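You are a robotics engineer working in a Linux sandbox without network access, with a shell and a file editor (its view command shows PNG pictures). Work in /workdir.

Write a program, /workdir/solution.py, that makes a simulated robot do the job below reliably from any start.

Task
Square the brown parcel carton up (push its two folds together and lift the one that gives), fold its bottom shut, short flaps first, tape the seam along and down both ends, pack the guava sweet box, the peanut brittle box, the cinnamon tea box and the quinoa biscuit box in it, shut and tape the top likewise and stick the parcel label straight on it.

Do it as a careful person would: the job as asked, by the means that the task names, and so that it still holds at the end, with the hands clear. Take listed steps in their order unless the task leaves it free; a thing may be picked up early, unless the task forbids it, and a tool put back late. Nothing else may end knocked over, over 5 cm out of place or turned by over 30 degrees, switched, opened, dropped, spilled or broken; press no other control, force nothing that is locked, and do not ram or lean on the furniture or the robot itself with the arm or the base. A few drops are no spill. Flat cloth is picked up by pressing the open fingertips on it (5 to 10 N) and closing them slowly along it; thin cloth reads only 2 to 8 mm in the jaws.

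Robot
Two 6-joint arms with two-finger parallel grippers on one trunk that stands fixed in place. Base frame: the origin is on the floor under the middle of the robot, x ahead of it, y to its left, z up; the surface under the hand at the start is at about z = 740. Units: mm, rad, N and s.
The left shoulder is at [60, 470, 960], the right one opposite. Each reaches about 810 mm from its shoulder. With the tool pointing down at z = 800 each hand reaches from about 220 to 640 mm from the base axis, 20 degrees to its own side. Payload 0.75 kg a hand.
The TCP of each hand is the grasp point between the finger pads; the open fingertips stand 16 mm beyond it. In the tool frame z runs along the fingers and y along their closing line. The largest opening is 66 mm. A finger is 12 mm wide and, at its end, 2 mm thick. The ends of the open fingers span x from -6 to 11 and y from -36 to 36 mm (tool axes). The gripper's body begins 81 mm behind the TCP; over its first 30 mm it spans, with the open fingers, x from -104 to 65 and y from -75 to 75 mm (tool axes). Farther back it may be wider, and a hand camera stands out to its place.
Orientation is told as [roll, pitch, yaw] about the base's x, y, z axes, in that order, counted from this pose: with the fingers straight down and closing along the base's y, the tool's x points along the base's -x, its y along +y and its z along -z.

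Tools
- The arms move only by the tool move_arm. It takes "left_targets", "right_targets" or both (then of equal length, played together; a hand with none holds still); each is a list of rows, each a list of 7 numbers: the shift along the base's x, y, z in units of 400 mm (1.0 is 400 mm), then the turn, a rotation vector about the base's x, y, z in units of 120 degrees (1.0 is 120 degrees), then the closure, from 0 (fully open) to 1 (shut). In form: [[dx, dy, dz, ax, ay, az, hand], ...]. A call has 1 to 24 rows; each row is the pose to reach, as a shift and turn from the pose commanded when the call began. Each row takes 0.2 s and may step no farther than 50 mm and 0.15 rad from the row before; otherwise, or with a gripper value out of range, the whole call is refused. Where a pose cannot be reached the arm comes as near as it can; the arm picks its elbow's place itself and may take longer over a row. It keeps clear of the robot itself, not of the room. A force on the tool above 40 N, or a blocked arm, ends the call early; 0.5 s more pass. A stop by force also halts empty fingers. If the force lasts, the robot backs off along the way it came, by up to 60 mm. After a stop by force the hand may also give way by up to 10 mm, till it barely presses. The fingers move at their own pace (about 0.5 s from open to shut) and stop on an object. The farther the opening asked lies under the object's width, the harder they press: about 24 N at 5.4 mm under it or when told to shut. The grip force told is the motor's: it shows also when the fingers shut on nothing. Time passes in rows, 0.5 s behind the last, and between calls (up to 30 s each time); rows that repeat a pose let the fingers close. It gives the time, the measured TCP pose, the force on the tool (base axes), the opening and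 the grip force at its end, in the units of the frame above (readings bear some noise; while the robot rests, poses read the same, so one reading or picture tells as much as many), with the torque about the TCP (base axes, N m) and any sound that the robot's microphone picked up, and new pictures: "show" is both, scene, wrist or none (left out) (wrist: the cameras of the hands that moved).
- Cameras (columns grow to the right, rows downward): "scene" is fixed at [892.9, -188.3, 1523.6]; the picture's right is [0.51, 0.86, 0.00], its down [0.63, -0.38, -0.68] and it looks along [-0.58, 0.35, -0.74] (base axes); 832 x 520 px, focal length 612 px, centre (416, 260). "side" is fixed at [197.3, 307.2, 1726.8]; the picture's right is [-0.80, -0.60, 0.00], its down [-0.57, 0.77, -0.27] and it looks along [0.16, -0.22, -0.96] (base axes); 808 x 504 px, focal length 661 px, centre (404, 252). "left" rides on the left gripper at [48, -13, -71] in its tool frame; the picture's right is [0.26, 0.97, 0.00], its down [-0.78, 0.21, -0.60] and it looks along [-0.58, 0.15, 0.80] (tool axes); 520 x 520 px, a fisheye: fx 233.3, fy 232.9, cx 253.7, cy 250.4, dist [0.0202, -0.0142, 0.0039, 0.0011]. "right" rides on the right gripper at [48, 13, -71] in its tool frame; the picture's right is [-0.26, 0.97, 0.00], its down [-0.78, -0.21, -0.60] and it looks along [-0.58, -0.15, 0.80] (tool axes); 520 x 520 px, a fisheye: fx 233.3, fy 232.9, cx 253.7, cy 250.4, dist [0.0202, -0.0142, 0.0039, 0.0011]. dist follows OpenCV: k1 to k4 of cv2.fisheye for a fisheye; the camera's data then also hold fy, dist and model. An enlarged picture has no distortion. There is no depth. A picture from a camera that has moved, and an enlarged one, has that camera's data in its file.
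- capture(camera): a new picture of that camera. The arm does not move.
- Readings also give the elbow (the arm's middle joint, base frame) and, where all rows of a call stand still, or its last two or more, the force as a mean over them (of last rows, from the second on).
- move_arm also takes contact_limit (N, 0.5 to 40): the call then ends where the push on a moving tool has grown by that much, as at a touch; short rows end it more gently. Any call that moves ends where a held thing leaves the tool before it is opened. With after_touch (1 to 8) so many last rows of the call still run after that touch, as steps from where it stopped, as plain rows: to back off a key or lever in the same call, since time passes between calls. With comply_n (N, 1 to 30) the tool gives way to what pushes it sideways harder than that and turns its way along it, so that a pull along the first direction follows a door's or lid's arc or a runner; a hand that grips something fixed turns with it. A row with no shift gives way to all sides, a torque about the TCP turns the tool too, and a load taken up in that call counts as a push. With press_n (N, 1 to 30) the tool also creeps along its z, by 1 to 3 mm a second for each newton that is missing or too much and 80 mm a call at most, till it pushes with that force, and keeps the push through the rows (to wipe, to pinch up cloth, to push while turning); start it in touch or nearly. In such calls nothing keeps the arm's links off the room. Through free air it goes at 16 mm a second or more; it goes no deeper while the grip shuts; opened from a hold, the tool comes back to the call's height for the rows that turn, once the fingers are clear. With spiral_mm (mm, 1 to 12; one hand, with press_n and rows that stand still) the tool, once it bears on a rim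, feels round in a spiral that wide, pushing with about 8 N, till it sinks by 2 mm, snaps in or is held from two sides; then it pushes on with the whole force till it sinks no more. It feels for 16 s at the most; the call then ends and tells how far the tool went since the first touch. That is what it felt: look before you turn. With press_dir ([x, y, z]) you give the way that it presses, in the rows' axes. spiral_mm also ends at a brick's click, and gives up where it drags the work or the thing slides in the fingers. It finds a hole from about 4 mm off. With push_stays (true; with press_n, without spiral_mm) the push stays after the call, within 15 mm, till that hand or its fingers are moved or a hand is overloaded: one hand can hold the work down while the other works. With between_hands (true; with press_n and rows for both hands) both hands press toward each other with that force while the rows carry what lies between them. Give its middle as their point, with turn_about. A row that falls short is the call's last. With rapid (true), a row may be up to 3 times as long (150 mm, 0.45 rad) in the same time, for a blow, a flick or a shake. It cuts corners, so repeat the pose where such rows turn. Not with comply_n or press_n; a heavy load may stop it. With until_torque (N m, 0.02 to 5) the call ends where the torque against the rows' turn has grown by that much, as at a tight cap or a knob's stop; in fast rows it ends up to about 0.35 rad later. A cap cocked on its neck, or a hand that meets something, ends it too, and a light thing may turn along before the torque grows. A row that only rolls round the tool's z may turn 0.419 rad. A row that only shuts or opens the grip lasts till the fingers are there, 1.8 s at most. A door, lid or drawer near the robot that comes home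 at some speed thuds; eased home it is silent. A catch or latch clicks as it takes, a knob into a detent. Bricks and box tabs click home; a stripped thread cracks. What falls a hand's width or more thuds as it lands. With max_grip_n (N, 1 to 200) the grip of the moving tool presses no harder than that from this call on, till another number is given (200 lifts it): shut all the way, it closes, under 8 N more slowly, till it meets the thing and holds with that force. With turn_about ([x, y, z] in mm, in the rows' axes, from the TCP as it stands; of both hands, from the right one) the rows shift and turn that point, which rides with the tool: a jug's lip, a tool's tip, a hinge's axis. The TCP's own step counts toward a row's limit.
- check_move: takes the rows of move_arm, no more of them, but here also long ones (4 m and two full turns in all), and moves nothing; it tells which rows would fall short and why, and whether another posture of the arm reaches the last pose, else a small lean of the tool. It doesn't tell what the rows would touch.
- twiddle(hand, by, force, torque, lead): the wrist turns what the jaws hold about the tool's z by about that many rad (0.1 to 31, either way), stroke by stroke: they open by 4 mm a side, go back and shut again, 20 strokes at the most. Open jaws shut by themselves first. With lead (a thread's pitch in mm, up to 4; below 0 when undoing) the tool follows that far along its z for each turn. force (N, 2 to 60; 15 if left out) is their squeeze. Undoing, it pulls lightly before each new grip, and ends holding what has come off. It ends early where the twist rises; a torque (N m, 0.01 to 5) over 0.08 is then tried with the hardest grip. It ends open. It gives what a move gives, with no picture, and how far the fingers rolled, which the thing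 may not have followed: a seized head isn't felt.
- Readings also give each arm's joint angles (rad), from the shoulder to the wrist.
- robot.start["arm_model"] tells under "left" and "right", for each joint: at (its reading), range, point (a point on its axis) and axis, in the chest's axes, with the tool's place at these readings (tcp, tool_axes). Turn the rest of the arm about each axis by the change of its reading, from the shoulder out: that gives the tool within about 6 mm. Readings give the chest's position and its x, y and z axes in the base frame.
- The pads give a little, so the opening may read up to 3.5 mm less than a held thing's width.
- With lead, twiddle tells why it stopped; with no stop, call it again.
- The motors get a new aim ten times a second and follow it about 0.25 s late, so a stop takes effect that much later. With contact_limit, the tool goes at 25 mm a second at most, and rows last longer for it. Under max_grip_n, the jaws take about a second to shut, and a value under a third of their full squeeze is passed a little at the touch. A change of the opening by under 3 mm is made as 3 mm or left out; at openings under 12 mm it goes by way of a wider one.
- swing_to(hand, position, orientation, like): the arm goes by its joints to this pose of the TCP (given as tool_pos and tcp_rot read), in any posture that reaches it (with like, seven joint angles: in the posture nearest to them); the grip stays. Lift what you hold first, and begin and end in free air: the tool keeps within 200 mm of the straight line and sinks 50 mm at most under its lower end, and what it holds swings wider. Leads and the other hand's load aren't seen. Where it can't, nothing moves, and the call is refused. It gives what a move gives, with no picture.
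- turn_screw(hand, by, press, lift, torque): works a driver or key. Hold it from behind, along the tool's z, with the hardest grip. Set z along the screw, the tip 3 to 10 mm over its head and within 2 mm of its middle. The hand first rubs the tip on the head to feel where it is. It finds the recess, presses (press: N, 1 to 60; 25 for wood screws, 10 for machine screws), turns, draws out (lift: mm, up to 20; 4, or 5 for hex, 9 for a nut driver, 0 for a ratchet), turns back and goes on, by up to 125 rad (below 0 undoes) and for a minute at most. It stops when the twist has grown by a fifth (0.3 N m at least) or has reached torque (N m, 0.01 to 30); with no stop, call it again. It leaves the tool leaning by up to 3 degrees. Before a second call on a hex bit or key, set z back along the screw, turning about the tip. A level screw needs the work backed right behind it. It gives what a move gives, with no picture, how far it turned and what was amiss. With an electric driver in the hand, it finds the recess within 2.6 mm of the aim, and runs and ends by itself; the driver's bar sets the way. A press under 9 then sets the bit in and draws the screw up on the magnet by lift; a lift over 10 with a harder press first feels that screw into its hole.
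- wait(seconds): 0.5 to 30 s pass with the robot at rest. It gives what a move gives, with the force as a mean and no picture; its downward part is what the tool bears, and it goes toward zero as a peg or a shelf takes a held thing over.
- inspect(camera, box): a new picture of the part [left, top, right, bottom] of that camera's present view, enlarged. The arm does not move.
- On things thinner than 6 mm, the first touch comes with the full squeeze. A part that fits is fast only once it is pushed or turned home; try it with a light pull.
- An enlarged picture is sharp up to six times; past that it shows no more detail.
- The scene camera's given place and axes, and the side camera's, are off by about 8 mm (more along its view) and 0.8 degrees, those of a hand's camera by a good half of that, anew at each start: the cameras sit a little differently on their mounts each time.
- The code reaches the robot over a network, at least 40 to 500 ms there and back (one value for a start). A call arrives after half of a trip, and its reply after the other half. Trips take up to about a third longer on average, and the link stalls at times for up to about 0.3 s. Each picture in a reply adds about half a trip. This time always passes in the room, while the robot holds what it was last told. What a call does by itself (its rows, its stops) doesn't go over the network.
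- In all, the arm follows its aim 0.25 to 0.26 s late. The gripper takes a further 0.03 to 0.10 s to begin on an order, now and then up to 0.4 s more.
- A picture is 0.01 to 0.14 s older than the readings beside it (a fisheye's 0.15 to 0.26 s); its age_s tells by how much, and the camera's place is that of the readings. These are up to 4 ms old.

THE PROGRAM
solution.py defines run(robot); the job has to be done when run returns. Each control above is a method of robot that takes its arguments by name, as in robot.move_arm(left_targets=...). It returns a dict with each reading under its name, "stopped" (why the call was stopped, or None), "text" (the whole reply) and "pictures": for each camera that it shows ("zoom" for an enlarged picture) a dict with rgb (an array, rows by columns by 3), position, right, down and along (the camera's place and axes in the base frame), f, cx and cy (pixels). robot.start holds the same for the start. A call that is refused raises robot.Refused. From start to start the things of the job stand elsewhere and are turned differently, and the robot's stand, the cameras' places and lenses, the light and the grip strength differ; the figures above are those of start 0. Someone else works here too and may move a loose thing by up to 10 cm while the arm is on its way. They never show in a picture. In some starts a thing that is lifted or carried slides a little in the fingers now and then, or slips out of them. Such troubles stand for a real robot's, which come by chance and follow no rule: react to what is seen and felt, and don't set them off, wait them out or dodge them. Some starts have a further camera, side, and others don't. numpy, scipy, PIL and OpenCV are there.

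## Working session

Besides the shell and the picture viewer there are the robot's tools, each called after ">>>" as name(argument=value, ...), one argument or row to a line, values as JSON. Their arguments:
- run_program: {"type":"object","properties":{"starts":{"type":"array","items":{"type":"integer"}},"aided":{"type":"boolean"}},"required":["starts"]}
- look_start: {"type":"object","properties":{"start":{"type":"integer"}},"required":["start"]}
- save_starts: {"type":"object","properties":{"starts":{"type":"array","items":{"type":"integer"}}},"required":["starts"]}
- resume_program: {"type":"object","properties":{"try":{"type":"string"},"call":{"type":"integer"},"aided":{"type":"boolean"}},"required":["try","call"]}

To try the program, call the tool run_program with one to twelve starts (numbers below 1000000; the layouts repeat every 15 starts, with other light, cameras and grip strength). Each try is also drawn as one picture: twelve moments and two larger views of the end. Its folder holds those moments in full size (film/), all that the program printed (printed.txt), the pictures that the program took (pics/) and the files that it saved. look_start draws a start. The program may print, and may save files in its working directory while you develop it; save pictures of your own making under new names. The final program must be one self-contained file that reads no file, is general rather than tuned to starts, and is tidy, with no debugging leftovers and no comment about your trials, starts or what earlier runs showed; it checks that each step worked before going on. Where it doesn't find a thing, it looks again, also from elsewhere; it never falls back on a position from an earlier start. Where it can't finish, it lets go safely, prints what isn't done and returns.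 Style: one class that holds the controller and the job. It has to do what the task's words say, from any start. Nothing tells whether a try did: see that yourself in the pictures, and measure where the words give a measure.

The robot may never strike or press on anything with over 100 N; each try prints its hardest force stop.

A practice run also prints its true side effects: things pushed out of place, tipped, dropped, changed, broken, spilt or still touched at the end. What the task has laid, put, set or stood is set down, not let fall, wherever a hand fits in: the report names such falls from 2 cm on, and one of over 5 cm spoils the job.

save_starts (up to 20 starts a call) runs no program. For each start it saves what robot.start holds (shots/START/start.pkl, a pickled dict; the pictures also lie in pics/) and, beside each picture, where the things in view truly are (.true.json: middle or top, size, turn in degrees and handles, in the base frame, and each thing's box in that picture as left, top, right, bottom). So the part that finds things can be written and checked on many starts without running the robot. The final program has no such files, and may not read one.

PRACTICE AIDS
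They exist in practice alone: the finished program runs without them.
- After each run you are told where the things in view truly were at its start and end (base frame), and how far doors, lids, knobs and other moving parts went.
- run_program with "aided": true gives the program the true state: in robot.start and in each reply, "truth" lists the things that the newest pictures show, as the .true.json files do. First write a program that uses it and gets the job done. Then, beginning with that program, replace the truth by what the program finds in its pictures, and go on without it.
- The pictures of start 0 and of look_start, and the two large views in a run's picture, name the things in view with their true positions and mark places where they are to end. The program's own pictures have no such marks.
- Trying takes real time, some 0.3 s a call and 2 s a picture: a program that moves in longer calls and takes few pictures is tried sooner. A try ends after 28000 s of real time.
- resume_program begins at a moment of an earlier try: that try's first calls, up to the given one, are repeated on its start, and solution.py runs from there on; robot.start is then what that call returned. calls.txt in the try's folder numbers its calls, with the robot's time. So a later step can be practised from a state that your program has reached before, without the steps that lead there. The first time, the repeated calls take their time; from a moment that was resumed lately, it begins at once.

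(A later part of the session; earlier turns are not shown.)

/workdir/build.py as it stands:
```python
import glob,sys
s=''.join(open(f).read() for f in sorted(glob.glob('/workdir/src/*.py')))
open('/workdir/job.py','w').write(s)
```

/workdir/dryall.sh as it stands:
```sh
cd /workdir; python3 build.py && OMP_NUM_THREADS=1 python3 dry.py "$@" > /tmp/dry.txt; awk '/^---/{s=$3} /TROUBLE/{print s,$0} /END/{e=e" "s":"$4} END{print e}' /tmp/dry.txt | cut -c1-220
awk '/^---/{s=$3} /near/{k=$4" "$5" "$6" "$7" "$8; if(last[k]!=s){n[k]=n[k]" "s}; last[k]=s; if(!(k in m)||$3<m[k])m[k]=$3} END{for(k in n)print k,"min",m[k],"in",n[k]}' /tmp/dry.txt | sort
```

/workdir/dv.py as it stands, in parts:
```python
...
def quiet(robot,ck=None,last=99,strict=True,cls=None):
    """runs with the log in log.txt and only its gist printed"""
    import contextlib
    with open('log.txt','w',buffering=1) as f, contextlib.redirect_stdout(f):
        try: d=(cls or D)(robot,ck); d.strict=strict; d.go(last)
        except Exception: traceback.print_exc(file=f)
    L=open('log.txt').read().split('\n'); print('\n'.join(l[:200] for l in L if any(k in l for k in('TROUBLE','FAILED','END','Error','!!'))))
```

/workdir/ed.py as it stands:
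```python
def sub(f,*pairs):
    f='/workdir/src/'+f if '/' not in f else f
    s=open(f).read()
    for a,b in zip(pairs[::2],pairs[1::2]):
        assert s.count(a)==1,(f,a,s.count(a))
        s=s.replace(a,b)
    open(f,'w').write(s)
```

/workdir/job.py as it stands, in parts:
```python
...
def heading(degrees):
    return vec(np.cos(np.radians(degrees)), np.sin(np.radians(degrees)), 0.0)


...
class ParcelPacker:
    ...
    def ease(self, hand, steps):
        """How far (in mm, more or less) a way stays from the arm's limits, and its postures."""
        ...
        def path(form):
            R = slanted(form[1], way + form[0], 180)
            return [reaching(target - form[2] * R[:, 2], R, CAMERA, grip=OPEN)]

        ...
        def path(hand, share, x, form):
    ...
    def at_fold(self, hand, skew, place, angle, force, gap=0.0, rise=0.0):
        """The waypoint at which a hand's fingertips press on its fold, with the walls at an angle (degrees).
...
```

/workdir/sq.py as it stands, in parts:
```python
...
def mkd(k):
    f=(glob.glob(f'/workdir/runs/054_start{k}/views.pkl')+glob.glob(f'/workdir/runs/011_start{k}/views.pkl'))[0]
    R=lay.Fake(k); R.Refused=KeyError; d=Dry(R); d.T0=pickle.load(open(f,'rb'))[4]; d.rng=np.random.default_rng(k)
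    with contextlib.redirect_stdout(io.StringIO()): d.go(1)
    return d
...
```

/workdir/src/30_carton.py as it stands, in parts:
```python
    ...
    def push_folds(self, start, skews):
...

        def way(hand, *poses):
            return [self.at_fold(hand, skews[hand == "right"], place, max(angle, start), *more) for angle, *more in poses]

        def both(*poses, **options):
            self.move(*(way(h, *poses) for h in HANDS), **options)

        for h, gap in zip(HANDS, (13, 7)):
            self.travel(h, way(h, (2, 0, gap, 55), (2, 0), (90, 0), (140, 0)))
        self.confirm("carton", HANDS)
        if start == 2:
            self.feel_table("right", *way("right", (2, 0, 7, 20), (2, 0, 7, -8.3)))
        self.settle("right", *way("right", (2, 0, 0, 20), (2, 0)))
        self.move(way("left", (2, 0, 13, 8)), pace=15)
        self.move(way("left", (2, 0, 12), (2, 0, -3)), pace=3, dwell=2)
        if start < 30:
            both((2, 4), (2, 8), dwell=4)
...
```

```bash
cd /workdir; cat sq.py sq3.py; python3 - <<'E'
import os; os.environ['DRY']='1'
from sq import *
d=mkd(1)
for place in (vec(405,270,-25),):
  for skew in (0,-30,30):
    for pl in (place,place-6*heading(place[2]+90)):
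      poses=[(2, 0, 7, 55), (2, 0, 7, -8),(2,0),(30,0),(55,0),(90,0),(140,0)]
      print(skew,[round(d.ease('right',[d.at_fold('right',skew,pl,*p)])[0]) if d.ease('right',[d.at_fold('right',skew,pl,*p)])[1] is not None else None for p in poses], d.ease('right',[d.at_fold('right',skew,pl,*p) for p in poses])[0], d.ease('right',[d.at_fold('right',skew,pl,*p) for p in ((2,0,7,55),(2,0),(90,0),(140,0))])[0])
E
```

```text
from dry import *
def mkd(k):
    f=(glob.glob(f'/workdir/runs/054_start{k}/views.pkl')+glob.glob(f'/workdir/runs/011_start{k}/views.pkl'))[0]
    R=lay.Fake(k); R.Refused=KeyError; d=Dry(R); d.T0=pickle.load(open(f,'rb'))[4]; d.rng=np.random.default_rng(k)
    with contextlib.redirect_stdout(io.StringIO()): d.go(1)
    return d
if __name__=='__main__':
  for k in range(15):
    d=mkd(k)
    print(k,'carton',d.places['carton'],'gun',d.places['gun'],'board',d.places['board'],'label',d.places['label'], 'goods ymax', max(placed(d.places[n],d.shapes[n])[...,1].max() for n in GOODS).round())
from sq import *
def one(k):
    d=mkd(k); o=[]
    def pf(angle,skews):
        p=d.places['carton']
        r=[d.room(h,[d.at_fold(h,s,p,*pose) for pose in [(2,0,7,55),(2,0,7)]+[(a,0) for a in (2,11,20,30,45,55,65,75,90,110,140)]],('carton','table',*HANDS),SHUT) for h,s in zip(HANDS,skews)]
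        o.append(f'folds {p} {skews} rooms {np.round(r)}'); raise KeyError
    d.push_folds=pf
    d.slide=lambda g:(o.append(f'slide {d.places["carton"]}->{g}'),d.note('carton',g,tube_shape(2)))
    try:
        for i in range(4): d.square()
    except KeyError: pass
    return f'{k} '+' | '.join(o)
if __name__=='__main__':
    print('\n'.join(Pool(2).map(one,range(15))))
0 [40, 40, 40, 29, 3, 13, 13] -12.666034654793695 -10.29908716472147
0 [40, 40, 40, 26, 0, 15, 15] -14.2232989384828 -12.716074877547229
-30 [40, 40, 40, 40, 32, 13, 13] 3.9070284710174636 1.856218420727207
-30 [40, 40, 40, 40, 31, 15, 15] 5.542800680784755 -inf
30 [40, 40, 39, 40, 33, 13, 13] -inf 10.096481058496307
30 [40, 40, 40, 40, 32, 15, 15] -inf -inf
```

```bash
cd /workdir; python3 - <<'E'
from ed import sub
sub('30_carton.py','(2, 0, gap, 55), (2, 0), (90, 0), (140, 0)))','(2, 0, gap, 55), (2, 0), (30, 0), (55, 0), (90, 0), (140, 0)))')
E
LAST=7 bash dryall.sh
```

```text
 0:7 1:7 2:7 3:7 4:7 5:7 6:7 7:7 8:7 9:7 10:7 11:7 12:7 13:7 14:7
background left both 1012  min 5 in  2
gun left push_folds 1020  min 4 in  2
gun left push_folds 1021  min 3 in  2
peanut brittle box right both min 7 in  14
peanut brittle box right feel_table min 1 in  9 14
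peanut brittle box right settle min 7 in  14
reach left stand_up 1070  min 6 in  4 5
shoulder left slide 986  min -4 in  7
```

```bash
cd /workdir; cat > solution.py <<'E'
import sys; sys.path.insert(0,'/workdir')
from dv import *
def run(robot): quiet(robot,last=8)
E
```

```text
(no output)
```

>>> run_program(
  starts=[1,2,3,9,11,14],
  aided=true,
)

```text
start 1: the program ran to its end; ended at 355 s after 151 calls; force stops 0; side effects: none; picture: runs/063_start1/film.png
truly, at the start (base frame, mm): guava sweet box middle [366.0, 4.0, 768.0], turned -104.0 degrees; brown parcel carton inside top [406.0, 357.0, 818.0], turned -91.0 degrees; peanut brittle box middle [340.0, -105.0, 766.0], turned -104.0 degrees; cinnamon tea box middle [450.0, -17.0, 769.0], turned -104.0 degrees; quinoa biscuit box middle [424.0, -126.0, 767.0], turned -104.0 degrees; parcel label middle [562.0, 5.0, 815.0], turned -102.0 degrees; brown parcel carton left bottom flap middle [366.0, 393.0, 748.0], turned to 0.0 degrees (shut 90.0, open 0.0); brown parcel carton front bottom flap middle [362.0, 358.0, 742.0], turned to 0.0 degrees (shut 90.0, open 0.0); brown parcel carton left wall middle [451.0, 392.0, 748.0], turned to 2.0 degrees (shut 90.0, open 0.0); brown parcel carton left top flap middle [536.0, 391.0, 748.0], turned to 0.0 degrees (shut 90.0, open 0.0); brown parcel carton back bottom flap middle [360.0, 208.0, 751.0], turned to 0.0 degrees (shut 90.0, open 0.0); brown parcel carton front top flap middle [539.0, 355.0, 742.0], turned to 0.0 degrees (shut 90.0, open 0.0); brown parcel carton back wall middle [449.0, 207.0, 751.0], turned to 178.0 degrees (shut 90.0, open 0.0); brown parcel carton right bottom flap middle [363.0, 173.0, 744.0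], turned to -0.0 degrees (shut 90.0, open 0.0); brown parcel carton right wall middle [448.0, 171.0, 744.0], turned to 2.0 degrees (shut 90.0, open 0.0); brown parcel carton back top flap middle [537.0, 206.0, 751.0], turned to 0.0 degrees (shut 90.0, open 0.0)
truly, at the end (base frame, mm): brown parcel carton middle [328.0, 215.0, 866.0], turned -59.0 degrees; guava sweet box middle [366.0, 4.0, 768.0], turned -104.0 degrees; brown parcel carton inside top [394.0, 254.0, 911.0], turned -59.0 degrees; peanut brittle box middle [340.0, -105.0, 766.0], turned -104.0 degrees; cinnamon tea box middle [450.0, -17.0, 769.0], turned -104.0 degrees; quinoa biscuit box middle [424.0, -126.0, 767.0], turned -104.0 degrees; parcel label middle [562.0, 5.0, 815.0], turned -102.0 degrees; brown parcel carton front bottom flap middle [328.0, 214.0, 955.0], turned to -1.3 degrees (shut 90.0, open 0.0); brown parcel carton left bottom flap middle [348.0, 315.0, 951.0], turned to 1.4 degrees (shut 90.0, open 0.0); brown parcel carton right bottom flap middle [462.0, 124.0, 951.0], turned to 1.1 degrees (shut 90.0, open 0.0); brown parcel carton back bottom flap middle [482.0, 224.0, 955.0], turned to -1.2 degrees (shut 90.0, open 0.0); brown parcel carton right wall middle [462.0, 123.0, 866.0], turned to 61.7 degrees (shut 90.0, open 0.0); brown parcel carton left wall middle [348.0, 316.0, 866.0], turned to 61.7 degrees (shut 90.0, open 0.0); brown parcel carton front top flap middle [328.0, 215.0, 778.0], turned to -0.4 degrees (shut 90.0, open 0.0); brown parcel carton back wall middle [481.0, 224.0, 866.0], turned to 118.3 degrees (shut 90.0, open 0.0); brown parcel carton right top flap middle [462.0, 123.0, 782.0], turned to 0.0 degrees (shut 90.0, open 0.0)
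truly, parts that move: brown parcel carton left bottom flap turns from 90 (shut) to 0 (open) degrees: 0 at the start, 0 to 6.2 on the way, 1.4 at the end; brown parcel carton front bottom flap turns from 90 (shut) to 0 (open) degrees: 0 at the start, -1.9 to 0 on the way, -1.3 at the end; brown parcel carton left wall turns from 90 (shut) to 0 (open) degrees: 2 at the start, 2 to 135 on the way, 61.7 at the end; brown parcel carton left top flap turns from 90 (shut) to 0 (open) degrees: 0 at the start, 0 to 0 on the way, 0 at the end; brown parcel carton back bottom flap turns from 90 (shut) to 0 (open) degrees: 0 at the start, -5 to 1.1 on the way, -1.2 at the end; brown parcel carton front top flap turns from 90 (shut) to 0 (open) degrees: 0 at the start, -0.4 to 0.7 on the way, -0.4 at the end; brown parcel carton back wall turns from 90 (shut) to 0 (open) degrees: 178 at the start, 45 to 178 on the way, 118.3 at the end; brown parcel carton right bottom flap turns from 90 (shut) to 0 (open) degrees: -0 at the start, -0 to 4.5 on the way, 1.1 at the end
 151 TROUBLE the carton cannot be found [('fold_short', 1142), ('locate', 872)]
 151 FAILED fold the bottom's short flaps 
 151 END stage 3 t=355

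start 2: the program ran to its end; ended at 272 s after 116 calls; force stops 0; side effects: none; picture: runs/063_start2/film.png
truly, at the start (base frame, mm): brown parcel carton middle [387.0, 307.0, 742.0], turned -94.0 degrees; guava sweet box middle [353.0, -47.0, 768.0], turned -91.0 degrees; brown parcel carton inside top [342.0, 310.0, 818.0], turned -94.0 degrees; peanut brittle box middle [352.0, -159.0, 766.0], turned -91.0 degrees; cinnamon tea box middle [439.0, -47.0, 769.0], turned -91.0 degrees; quinoa biscuit box middle [438.0, -159.0, 767.0], turned -91.0 degrees; parcel label middle [536.0, -27.0, 815.0], turned -91.0 degrees; brown parcel carton left bottom flap middle [304.0, 348.0, 748.0], turned to 0.0 degrees (shut 90.0, open 0.0); brown parcel carton left wall middle [389.0, 342.0, 748.0], turned to 2.0 degrees (shut 90.0, open 0.0); brown parcel carton front bottom flap middle [298.0, 313.0, 742.0], turned to 0.0 degrees (shut 90.0, open 0.0); brown parcel carton left top flap middle [474.0, 337.0, 748.0], turned to 0.0 degrees (shut 90.0, open 0.0); goods board middle [395.0, -103.0, 744.0], turned -91.0 degrees; brown parcel carton front top flap middle [475.0, 302.0, 742.0], turned to 0.0 degrees (shut 90.0, open 0.0); brown parcel carton right bottom flap middle [291.0, 128.0, 744.0], turned to -0.0 degrees (shut 90.0, open 0.0); brown parcel carton back bottom flap middle [289.0, 163.0, 751.0], turned to 0.0 degrees (shut 90.0, open 0.0); brown parcel carton back wall middle [378.0, 158.0, 751.0], turned to 178.0 degrees (shut 90.0, open 0.0)
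truly, at the end (base frame, mm): brown parcel carton middle [320.0, 217.0, 866.0], turned -58.0 degrees; guava sweet box middle [353.0, -47.0, 768.0], turned -91.0 degrees; brown parcel carton inside top [385.0, 258.0, 911.0], turned -58.0 degrees; peanut brittle box middle [352.0, -159.0, 766.0], turned -91.0 degrees; cinnamon tea box middle [439.0, -47.0, 769.0], turned -91.0 degrees; quinoa biscuit box middle [438.0, -159.0, 767.0], turned -91.0 degrees; parcel label middle [536.0, -27.0, 815.0], turned -91.0 degrees; brown parcel carton front bottom flap middle [319.0, 217.0, 955.0], turned to -1.2 degrees (shut 90.0, open 0.0); brown parcel carton left bottom flap middle [338.0, 316.0, 951.0], turned to 1.4 degrees (shut 90.0, open 0.0); brown parcel carton right bottom flap middle [454.0, 127.0, 951.0], turned to 1.1 degrees (shut 90.0, open 0.0); brown parcel carton back bottom flap middle [473.0, 226.0, 955.0], turned to -1.2 degrees (shut 90.0, open 0.0); brown parcel carton right wall middle [455.0, 126.0, 866.0], turned to 60.7 degrees (shut 90.0, open 0.0); brown parcel carton left wall middle [338.0, 317.0, 866.0], turned to 60.7 degrees (shut 90.0, open 0.0); brown parcel carton back wall middle [473.0, 226.0, 866.0], turned to 119.3 degrees (shut 90.0, open 0.0); brown parcel carton front top flap middle [320.0, 217.0, 778.0], turned to 0.0 degrees (shut 90.0, open 0.0); brown parcel carton right top flap middle [454.0, 126.0, 782.0], turned to -0.0 degrees (shut 90.0, open 0.0)
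truly, parts that move: brown parcel carton left bottom flap turns from 90 (shut) to 0 (open) degrees: 0 at the start, 0 to 5.4 on the way, 1.4 at the end; brown parcel carton left wall turns from 90 (shut) to 0 (open) degrees: 2 at the start, 2 to 135 on the way, 60.7 at the end; brown parcel carton front bottom flap turns from 90 (shut) to 0 (open) degrees: 0 at the start, -1.4 to 0.1 on the way, -1.2 at the end; brown parcel carton left top flap turns from 90 (shut) to 0 (open) degrees: 0 at the start, 0 to 0 on the way, 0 at the end; brown parcel carton front top flap turns from 90 (shut) to 0 (open) degrees: 0 at the start, 0 to 0.7 on the way, 0 at the end; brown parcel carton right bottom flap turns from 90 (shut) to 0 (open) degrees: -0 at the start, -0 to 3.8 on the way, 1.1 at the end; brown parcel carton back bottom flap turns from 90 (shut) to 0 (open) degrees: 0 at the start, -4.9 to 1 on the way, -1.2 at the end; brown parcel carton back wall turns from 90 (shut) to 0 (open) degrees: 178 at the start, 45 to 178 on the way, 119.3 at the end
 116 TROUBLE the carton cannot be found [('fold_short', 1142), ('locate', 872)]
 116 FAILED fold the bottom's short flaps 
 116 END stage 3 t=272

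start 3: the program ran to its end; ended at 264 s after 111 calls; force stops 0; side effects: none; picture: runs/063_start3/film.png
truly, at the start (base frame, mm): brown parcel carton middle [495.0, 248.0, 742.0], turned -102.0 degrees; guava sweet box middle [401.0, -147.0, 768.0], turned -88.0 degrees; brown parcel carton inside top [451.0, 257.0, 818.0], turned -102.0 degrees; peanut brittle box middle [405.0, -259.0, 766.0], turned -88.0 degrees; cinnamon tea box middle [487.0, -143.0, 769.0], turned -88.0 degrees; quinoa biscuit box middle [491.0, -255.0, 767.0], turned -88.0 degrees; parcel label middle [618.0, -75.0, 815.0], turned -117.0 degrees; brown parcel carton back bottom flap middle [376.0, 120.0, 751.0], turned to 0.0 degrees (shut 90.0, open 0.0); brown parcel carton front bottom flap middle [408.0, 267.0, 742.0], turned to 0.0 degrees (shut 90.0, open 0.0); brown parcel carton left bottom flap middle [419.0, 300.0, 748.0], turned to 0.0 degrees (shut 90.0, open 0.0); brown parcel carton right bottom flap middle [373.0, 85.0, 744.0], turned to -0.0 degrees (shut 90.0, open 0.0); brown parcel carton back wall middle [463.0, 101.0, 751.0], turned to 178.0 degrees (shut 90.0, open 0.0); brown parcel carton left wall middle [502.0, 282.0, 748.0], turned to 2.0 degrees (shut 90.0, open 0.0); goods board middle [446.0, -201.0, 744.0], turned -88.0 degrees; brown parcel carton back top flap middle [550.0, 83.0, 751.0], turned to 0.0 degrees (shut 90.0, open 0.0); brown parcel carton front top flap middle [582.0, 229.0, 742.0], turned to 0.0 degrees (shut 90.0, open 0.0)
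truly, at the end (base frame, mm): brown parcel carton middle [306.0, 215.0, 866.0], turned -69.0 degrees; guava sweet box middle [401.0, -147.0, 768.0], turned -88.0 degrees; brown parcel carton inside top [377.0, 243.0, 911.0], turned -69.0 degrees; peanut brittle box middle [405.0, -259.0, 766.0], turned -88.0 degrees; cinnamon tea box middle [487.0, -143.0, 769.0], turned -88.0 degrees; quinoa biscuit box middle [491.0, -255.0, 767.0], turned -88.0 degrees; parcel label middle [618.0, -75.0, 815.0], turned -117.0 degrees; brown parcel carton left bottom flap middle [343.0, 320.0, 951.0], turned to -1.4 degrees (shut 90.0, open 0.0); brown parcel carton front bottom flap middle [305.0, 215.0, 955.0], turned to -1.1 degrees (shut 90.0, open 0.0); brown parcel carton left wall middle [343.0, 319.0, 866.0], turned to 67.5 degrees (shut 90.0, open 0.0); brown parcel carton back bottom flap middle [460.0, 213.0, 955.0], turned to -1.2 degrees (shut 90.0, open 0.0); brown parcel carton back wall middle [459.0, 213.0, 866.0], turned to 112.5 degrees (shut 90.0, open 0.0); brown parcel carton left top flap middle [343.0, 319.0, 782.0], turned to 0.0 degrees (shut 90.0, open 0.0); brown parcel carton right bottom flap middle [422.0, 110.0, 951.0], turned to 1.0 degrees (shut 90.0, open 0.0); brown parcel carton front top flap middle [306.0, 215.0, 778.0], turned to -0.1 degrees (shut 90.0, open 0.0); brown parcel carton right wall middle [422.0, 109.0, 866.0], turned to 67.5 degrees (shut 90.0, open 0.0)
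truly, parts that move: brown parcel carton back bottom flap turns from 90 (shut) to 0 (open) degrees: 0 at the start, -5.7 to 1.1 on the way, -1.2 at the end; brown parcel carton front bottom flap turns from 90 (shut) to 0 (open) degrees: 0 at the start, -1.3 to 0.1 on the way, -1.1 at the end; brown parcel carton left bottom flap turns from 90 (shut) to 0 (open) degrees: 0 at the start, -1.4 to 4.9 on the way, -1.4 at the end; brown parcel carton right bottom flap turns from 90 (shut) to 0 (open) degrees: -0 at the start, -0 to 3.2 on the way, 1 at the end; brown parcel carton back wall turns from 90 (shut) to 0 (open) degrees: 178 at the start, 45 to 178 on the way, 112.5 at the end; brown parcel carton left wall turns from 90 (shut) to 0 (open) degrees: 2 at the start, 2 to 135 on the way, 67.5 at the end; brown parcel carton back top flap turns from 90 (shut) to 0 (open) degrees: 0 at the start, 0 to 0 on the way, 0 at the end; brown parcel carton front top flap turns from 90 (shut) to 0 (open) degrees: 0 at the start, -0.1 to 0.9 on the way, -0.1 at the end
 111 TROUBLE the left hand has missed the carton [('fold_short', 1145), ('centred', 1136), ('shift_carton', 1118)]
 111 FAILED fold the bottom's short flaps 
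 111 END stage 3 t=264

start 9: the program ran to its end; ended at 493 s after 187 calls; force stops 0; side effects: parcel is still touched; parcel front bottom is still touched; parcel back bottom is still touched; picture: runs/063_start9/film.png
truly, at the start (base frame, mm): brown parcel carton middle [466.0, 259.0, 742.0], turned -86.0 degrees; guava sweet box middle [451.0, -200.0, 768.0], turned 86.0 degrees; brown parcel carton inside top [421.0, 256.0, 818.0], turned -86.0 degrees; peanut brittle box middle [459.0, -88.0, 766.0], turned 86.0 degrees; cinnamon tea box middle [365.0, -193.0, 769.0], turned 86.0 degrees; quinoa biscuit box middle [373.0, -81.0, 767.0], turned 86.0 degrees; parcel label middle [584.0, -68.0, 815.0], turned -90.0 degrees; goods board middle [412.0, -140.0, 744.0], turned 86.0 degrees; brown parcel carton left bottom flap middle [379.0, 288.0, 748.0], turned to 0.0 degrees (shut 90.0, open 0.0); brown parcel carton front bottom flap middle [377.0, 253.0, 742.0], turned to 0.0 degrees (shut 90.0, open 0.0); brown parcel carton back bottom flap middle [387.0, 104.0, 751.0], turned to 0.0 degrees (shut 90.0, open 0.0); brown parcel carton left wall middle [463.0, 294.0, 748.0], turned to 2.0 degrees (shut 90.0, open 0.0); brown parcel carton back wall middle [476.0, 110.0, 751.0], turned to 178.0 degrees (shut 90.0, open 0.0); brown parcel carton left top flap middle [548.0, 300.0, 748.0], turned to 0.0 degrees (shut 90.0, open 0.0); brown parcel carton front top flap middle [554.0, 265.0, 742.0], turned to 0.0 degrees (shut 90.0, open 0.0); label feeder middle [610.0, -68.0, 777.0], turned -90.0 degrees
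truly, at the end (base frame, mm): brown parcel carton middle [380.0, 262.0, 866.0], turned -98.0 degrees; guava sweet box middle [451.0, -199.0, 768.0], turned 86.0 degrees; brown parcel carton inside top [456.0, 251.0, 911.0], turned -98.0 degrees; peanut brittle box middle [459.0, -88.0, 766.0], turned 86.0 degrees; cinnamon tea box middle [365.0, -193.0, 769.0], turned 86.0 degrees; quinoa biscuit box middle [374.0, -81.0, 767.0], turned 86.0 degrees; parcel label middle [584.0, -68.0, 815.0], turned -90.0 degrees; brown parcel carton front bottom flap middle [382.0, 262.0, 955.0], turned to 3.5 degrees (shut 90.0, open 0.0); brown parcel carton back bottom flap middle [532.0, 244.0, 955.0], turned to 1.1 degrees (shut 90.0, open 0.0); brown parcel carton right bottom flap middle [445.0, 179.0, 922.0], turned to 76.2 degrees (shut 90.0, open 0.0); brown parcel carton left bottom flap middle [468.0, 327.0, 921.0], turned to 77.3 degrees (shut 90.0, open 0.0); brown parcel carton right wall middle [441.0, 142.0, 866.0], turned to 91.5 degrees (shut 90.0, open 0.0); brown parcel carton back wall middle [533.0, 244.0, 866.0], turned to 88.5 degrees (shut 90.0, open 0.0); brown parcel carton left wall middle [473.0, 364.0, 866.0], turned to 91.5 degrees (shut 90.0, open 0.0); brown parcel carton front top flap middle [375.0, 263.0, 777.0], turned to -8.6 degrees (shut 90.0, open 0.0); brown parcel carton right top flap middle [441.0, 142.0, 781.0], turned to 0.0 degrees (shut 90.0, open 0.0)
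truly, parts that move: brown parcel carton left bottom flap turns from 90 (shut) to 0 (open) degrees: 0 at the start, 0 to 141.8 on the way, 77.3 at the end; brown parcel carton front bottom flap turns from 90 (shut) to 0 (open) degrees: 0 at the start, -1.5 to 16.3 on the way, 3.5 at the end; brown parcel carton back bottom flap turns from 90 (shut) to 0 (open) degrees: 0 at the start, -3.9 to 5 on the way, 1.1 at the end; brown parcel carton left wall turns from 90 (shut) to 0 (open) degrees: 2 at the start, 2 to 135 on the way, 91.5 at the end; brown parcel carton back wall turns from 90 (shut) to 0 (open) degrees: 178 at the start, 45 to 178 on the way, 88.5 at the end; brown parcel carton left top flap turns from 90 (shut) to 0 (open) degrees: 0 at the start, 0 to 0 on the way, 0 at the end; brown parcel carton front top flap turns from 90 (shut) to 0 (open) degrees: 0 at the start, -10.1 to 0.8 on the way, -8.6 at the end; brown parcel carton right bottom flap turns from 90 (shut) to 0 (open) degrees: -0 at the start, -0 to 143.3 on the way, 76.2 at the end
  58 TROUBLE the folds do not give [('square', 956), ('push_folds', 83), ('push_folds', 1027)]
 187 TROUBLE the far flap is jammed [('fold_long', 1206)]
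 187 FAILED fold the bottom's long flaps 
 187 END stage 6 t=492

start 11: the program ran to its end; ended at 289 s after 116 calls; force stops 0; side effects: none; picture: runs/063_start11/film.png
truly, at the start (base frame, mm): brown parcel carton middle [372.0, 294.0, 742.0], turned -88.0 degrees; guava sweet box middle [328.0, -54.0, 768.0], turned -89.0 degrees; brown parcel carton inside top [328.0, 292.0, 818.0], turned -88.0 degrees; peanut brittle box middle [331.0, -166.0, 766.0], turned -89.0 degrees; cinnamon tea box middle [414.0, -52.0, 769.0], turned -89.0 degrees; quinoa biscuit box middle [417.0, -164.0, 767.0], turned -89.0 degrees; parcel label middle [533.0, -31.0, 815.0], turned -110.0 degrees; brown parcel carton left top flap middle [456.0, 332.0, 748.0], turned to 0.0 degrees (shut 90.0, open 0.0); brown parcel carton left wall middle [371.0, 329.0, 748.0], turned to 2.0 degrees (shut 90.0, open 0.0); brown parcel carton front top flap middle [461.0, 297.0, 742.0], turned to 0.0 degrees (shut 90.0, open 0.0); goods board middle [373.0, -109.0, 744.0], turned -89.0 degrees; brown parcel carton left bottom flap middle [286.0, 326.0, 748.0], turned to 0.0 degrees (shut 90.0, open 0.0); brown parcel carton back bottom flap middle [289.0, 141.0, 751.0], turned to 0.0 degrees (shut 90.0, open 0.0); brown parcel carton front bottom flap middle [283.0, 291.0, 742.0], turned to 0.0 degrees (shut 90.0, open 0.0); brown parcel carton back wall middle [378.0, 144.0, 751.0], turned to 178.0 degrees (shut 90.0, open 0.0); brown parcel carton back top flap middle [466.0, 147.0, 751.0], turned to 0.0 degrees (shut 90.0, open 0.0)
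truly, at the end (base frame, mm): brown parcel carton middle [324.0, 205.0, 866.0], turned -57.0 degrees; guava sweet box middle [328.0, -54.0, 768.0], turned -89.0 degrees; brown parcel carton inside top [389.0, 247.0, 911.0], turned -57.0 degrees; peanut brittle box middle [331.0, -166.0, 766.0], turned -89.0 degrees; cinnamon tea box middle [414.0, -52.0, 769.0], turned -89.0 degrees; quinoa biscuit box middle [417.0, -164.0, 767.0], turned -89.0 degrees; parcel label middle [533.0, -31.0, 815.0], turned -110.0 degrees; brown parcel carton front bottom flap middle [323.0, 205.0, 955.0], turned to -1.4 degrees (shut 90.0, open 0.0); brown parcel carton left bottom flap middle [341.0, 305.0, 951.0], turned to 1.4 degrees (shut 90.0, open 0.0); brown parcel carton right bottom flap middle [460.0, 118.0, 951.0], turned to 0.9 degrees (shut 90.0, open 0.0); brown parcel carton back bottom flap middle [478.0, 219.0, 955.0], turned to -1.2 degrees (shut 90.0, open 0.0); brown parcel carton right wall middle [461.0, 118.0, 866.0], turned to 61.4 degrees (shut 90.0, open 0.0); brown parcel carton left wall middle [341.0, 306.0, 866.0], turned to 61.4 degrees (shut 90.0, open 0.0); brown parcel carton back wall middle [477.0, 219.0, 866.0], turned to 118.6 degrees (shut 90.0, open 0.0); brown parcel carton front top flap middle [324.0, 205.0, 778.0], turned to -0.2 degrees (shut 90.0, open 0.0); brown parcel carton right top flap middle [460.0, 118.0, 782.0], turned to 0.3 degrees (shut 90.0, open 0.0)
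truly, parts that move: brown parcel carton left top flap turns from 90 (shut) to 0 (open) degrees: 0 at the start, 0 to 0 on the way, 0 at the end; brown parcel carton left wall turns from 90 (shut) to 0 (open) degrees: 2 at the start, 2 to 135 on the way, 61.4 at the end; brown parcel carton front top flap turns from 90 (shut) to 0 (open) degrees: 0 at the start, -0.2 to 0.9 on the way, -0.2 at the end; brown parcel carton left bottom flap turns from 90 (shut) to 0 (open) degrees: 0 at the start, 0 to 5.6 on the way, 1.4 at the end; brown parcel carton back bottom flap turns from 90 (shut) to 0 (open) degrees: 0 at the start, -4.9 to 1 on the way, -1.2 at the end; brown parcel carton front bottom flap turns from 90 (shut) to 0 (open) degrees: 0 at the start, -1.6 to 0 on the way, -1.4 at the end; brown parcel carton back wall turns from 90 (shut) to 0 (open) degrees: 178 at the start, 45 to 178 on the way, 118.6 at the end; brown parcel carton back top flap turns from 90 (shut) to 0 (open) degrees: 0 at the start, 0 to 0 on the way, 0 at the end
 116 TROUBLE the carton cannot be found [('fold_short', 1142), ('locate', 872)]
 116 FAILED fold the bottom's short flaps 
 116 END stage 3 t=288

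start 14: the program ran to its end; ended at 302 s after 128 calls; force stops 0; side effects: none; picture: runs/063_start14/film.png
truly, at the start (base frame, mm): brown parcel carton middle [427.0, 264.0, 742.0], turned -88.0 degrees; guava sweet box middle [429.0, -196.0, 768.0], turned 95.0 degrees; brown parcel carton inside top [383.0, 262.0, 818.0], turned -88.0 degrees; peanut brittle box middle [419.0, -84.0, 766.0], turned 95.0 degrees; cinnamon tea box middle [343.0, -203.0, 769.0], turned 95.0 degrees; quinoa biscuit box middle [333.0, -92.0, 767.0], turned 95.0 degrees; parcel label middle [597.0, -66.0, 815.0], turned -67.0 degrees; goods board middle [381.0, -144.0, 744.0], turned 95.0 degrees; brown parcel carton left bottom flap middle [341.0, 295.0, 748.0], turned to 0.0 degrees (shut 90.0, open 0.0); brown parcel carton left wall middle [426.0, 299.0, 748.0], turned to 2.0 degrees (shut 90.0, open 0.0); brown parcel carton front bottom flap middle [339.0, 260.0, 742.0], turned to 0.0 degrees (shut 90.0, open 0.0); brown parcel carton back bottom flap middle [345.0, 110.0, 751.0], turned to 0.0 degrees (shut 90.0, open 0.0); brown parcel carton left top flap middle [511.0, 302.0, 748.0], turned to 0.0 degrees (shut 90.0, open 0.0); brown parcel carton back wall middle [433.0, 114.0, 751.0], turned to 178.0 degrees (shut 90.0, open 0.0); brown parcel carton front top flap middle [516.0, 267.0, 742.0], turned to 0.0 degrees (shut 90.0, open 0.0); brown parcel carton back top flap middle [522.0, 117.0, 751.0], turned to 0.0 degrees (shut 90.0, open 0.0)
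truly, at the end (base frame, mm): brown parcel carton middle [318.0, 216.0, 866.0], turned -60.0 degrees; guava sweet box middle [429.0, -196.0, 768.0], turned 95.0 degrees; brown parcel carton inside top [384.0, 254.0, 911.0], turned -60.0 degrees; peanut brittle box middle [419.0, -84.0, 766.0], turned 95.0 degrees; cinnamon tea box middle [343.0, -203.0, 769.0], turned 95.0 degrees; quinoa biscuit box middle [333.0, -92.0, 767.0], turned 95.0 degrees; parcel label middle [597.0, -66.0, 815.0], turned -67.0 degrees; brown parcel carton front bottom flap middle [317.0, 215.0, 955.0], turned to -1.3 degrees (shut 90.0, open 0.0); brown parcel carton left bottom flap middle [339.0, 314.0, 951.0], turned to 1.4 degrees (shut 90.0, open 0.0); brown parcel carton right bottom flap middle [449.0, 122.0, 951.0], turned to 1.0 degrees (shut 90.0, open 0.0); brown parcel carton back bottom flap middle [472.0, 221.0, 955.0], turned to -1.2 degrees (shut 90.0, open 0.0); brown parcel carton right wall middle [450.0, 121.0, 866.0], turned to 61.1 degrees (shut 90.0, open 0.0); brown parcel carton left wall middle [339.0, 315.0, 866.0], turned to 61.1 degrees (shut 90.0, open 0.0); brown parcel carton back wall middle [471.0, 221.0, 866.0], turned to 118.9 degrees (shut 90.0, open 0.0); brown parcel carton front top flap middle [318.0, 216.0, 778.0], turned to 0.1 degrees (shut 90.0, open 0.0); brown parcel carton right top flap middle [449.0, 121.0, 782.0], turned to 0.0 degrees (shut 90.0, open 0.0)
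truly, parts that move: brown parcel carton left bottom flap turns from 90 (shut) to 0 (open) degrees: 0 at the start, 0 to 6.9 on the way, 1.4 at the end; brown parcel carton left wall turns from 90 (shut) to 0 (open) degrees: 2 at the start, 2 to 135 on the way, 61.1 at the end; brown parcel carton front bottom flap turns from 90 (shut) to 0 (open) degrees: 0 at the start, -2.4 to 0 on the way, -1.3 at the end; brown parcel carton back bottom flap turns from 90 (shut) to 0 (open) degrees: 0 at the start, -5.8 to 1 on the way, -1.2 at the end; brown parcel carton left top flap turns from 90 (shut) to 0 (open) degrees: 0 at the start, 0 to 0 on the way, 0 at the end; brown parcel carton back wall turns from 90 (shut) to 0 (open) degrees: 178 at the start, 45 to 178 on the way, 118.9 at the end; brown parcel carton front top flap turns from 90 (shut) to 0 (open) degrees: 0 at the start, 0 to 0.8 on the way, 0.1 at the end; brown parcel carton back top flap turns from 90 (shut) to 0 (open) degrees: 0 at the start, 0 to 0 on the way, 0 at the end
 128 TROUBLE the carton cannot be found [('fold_short', 1142), ('locate', 872)]
 128 FAILED fold the bottom's short flaps 
 128 END stage 3 t=301
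```

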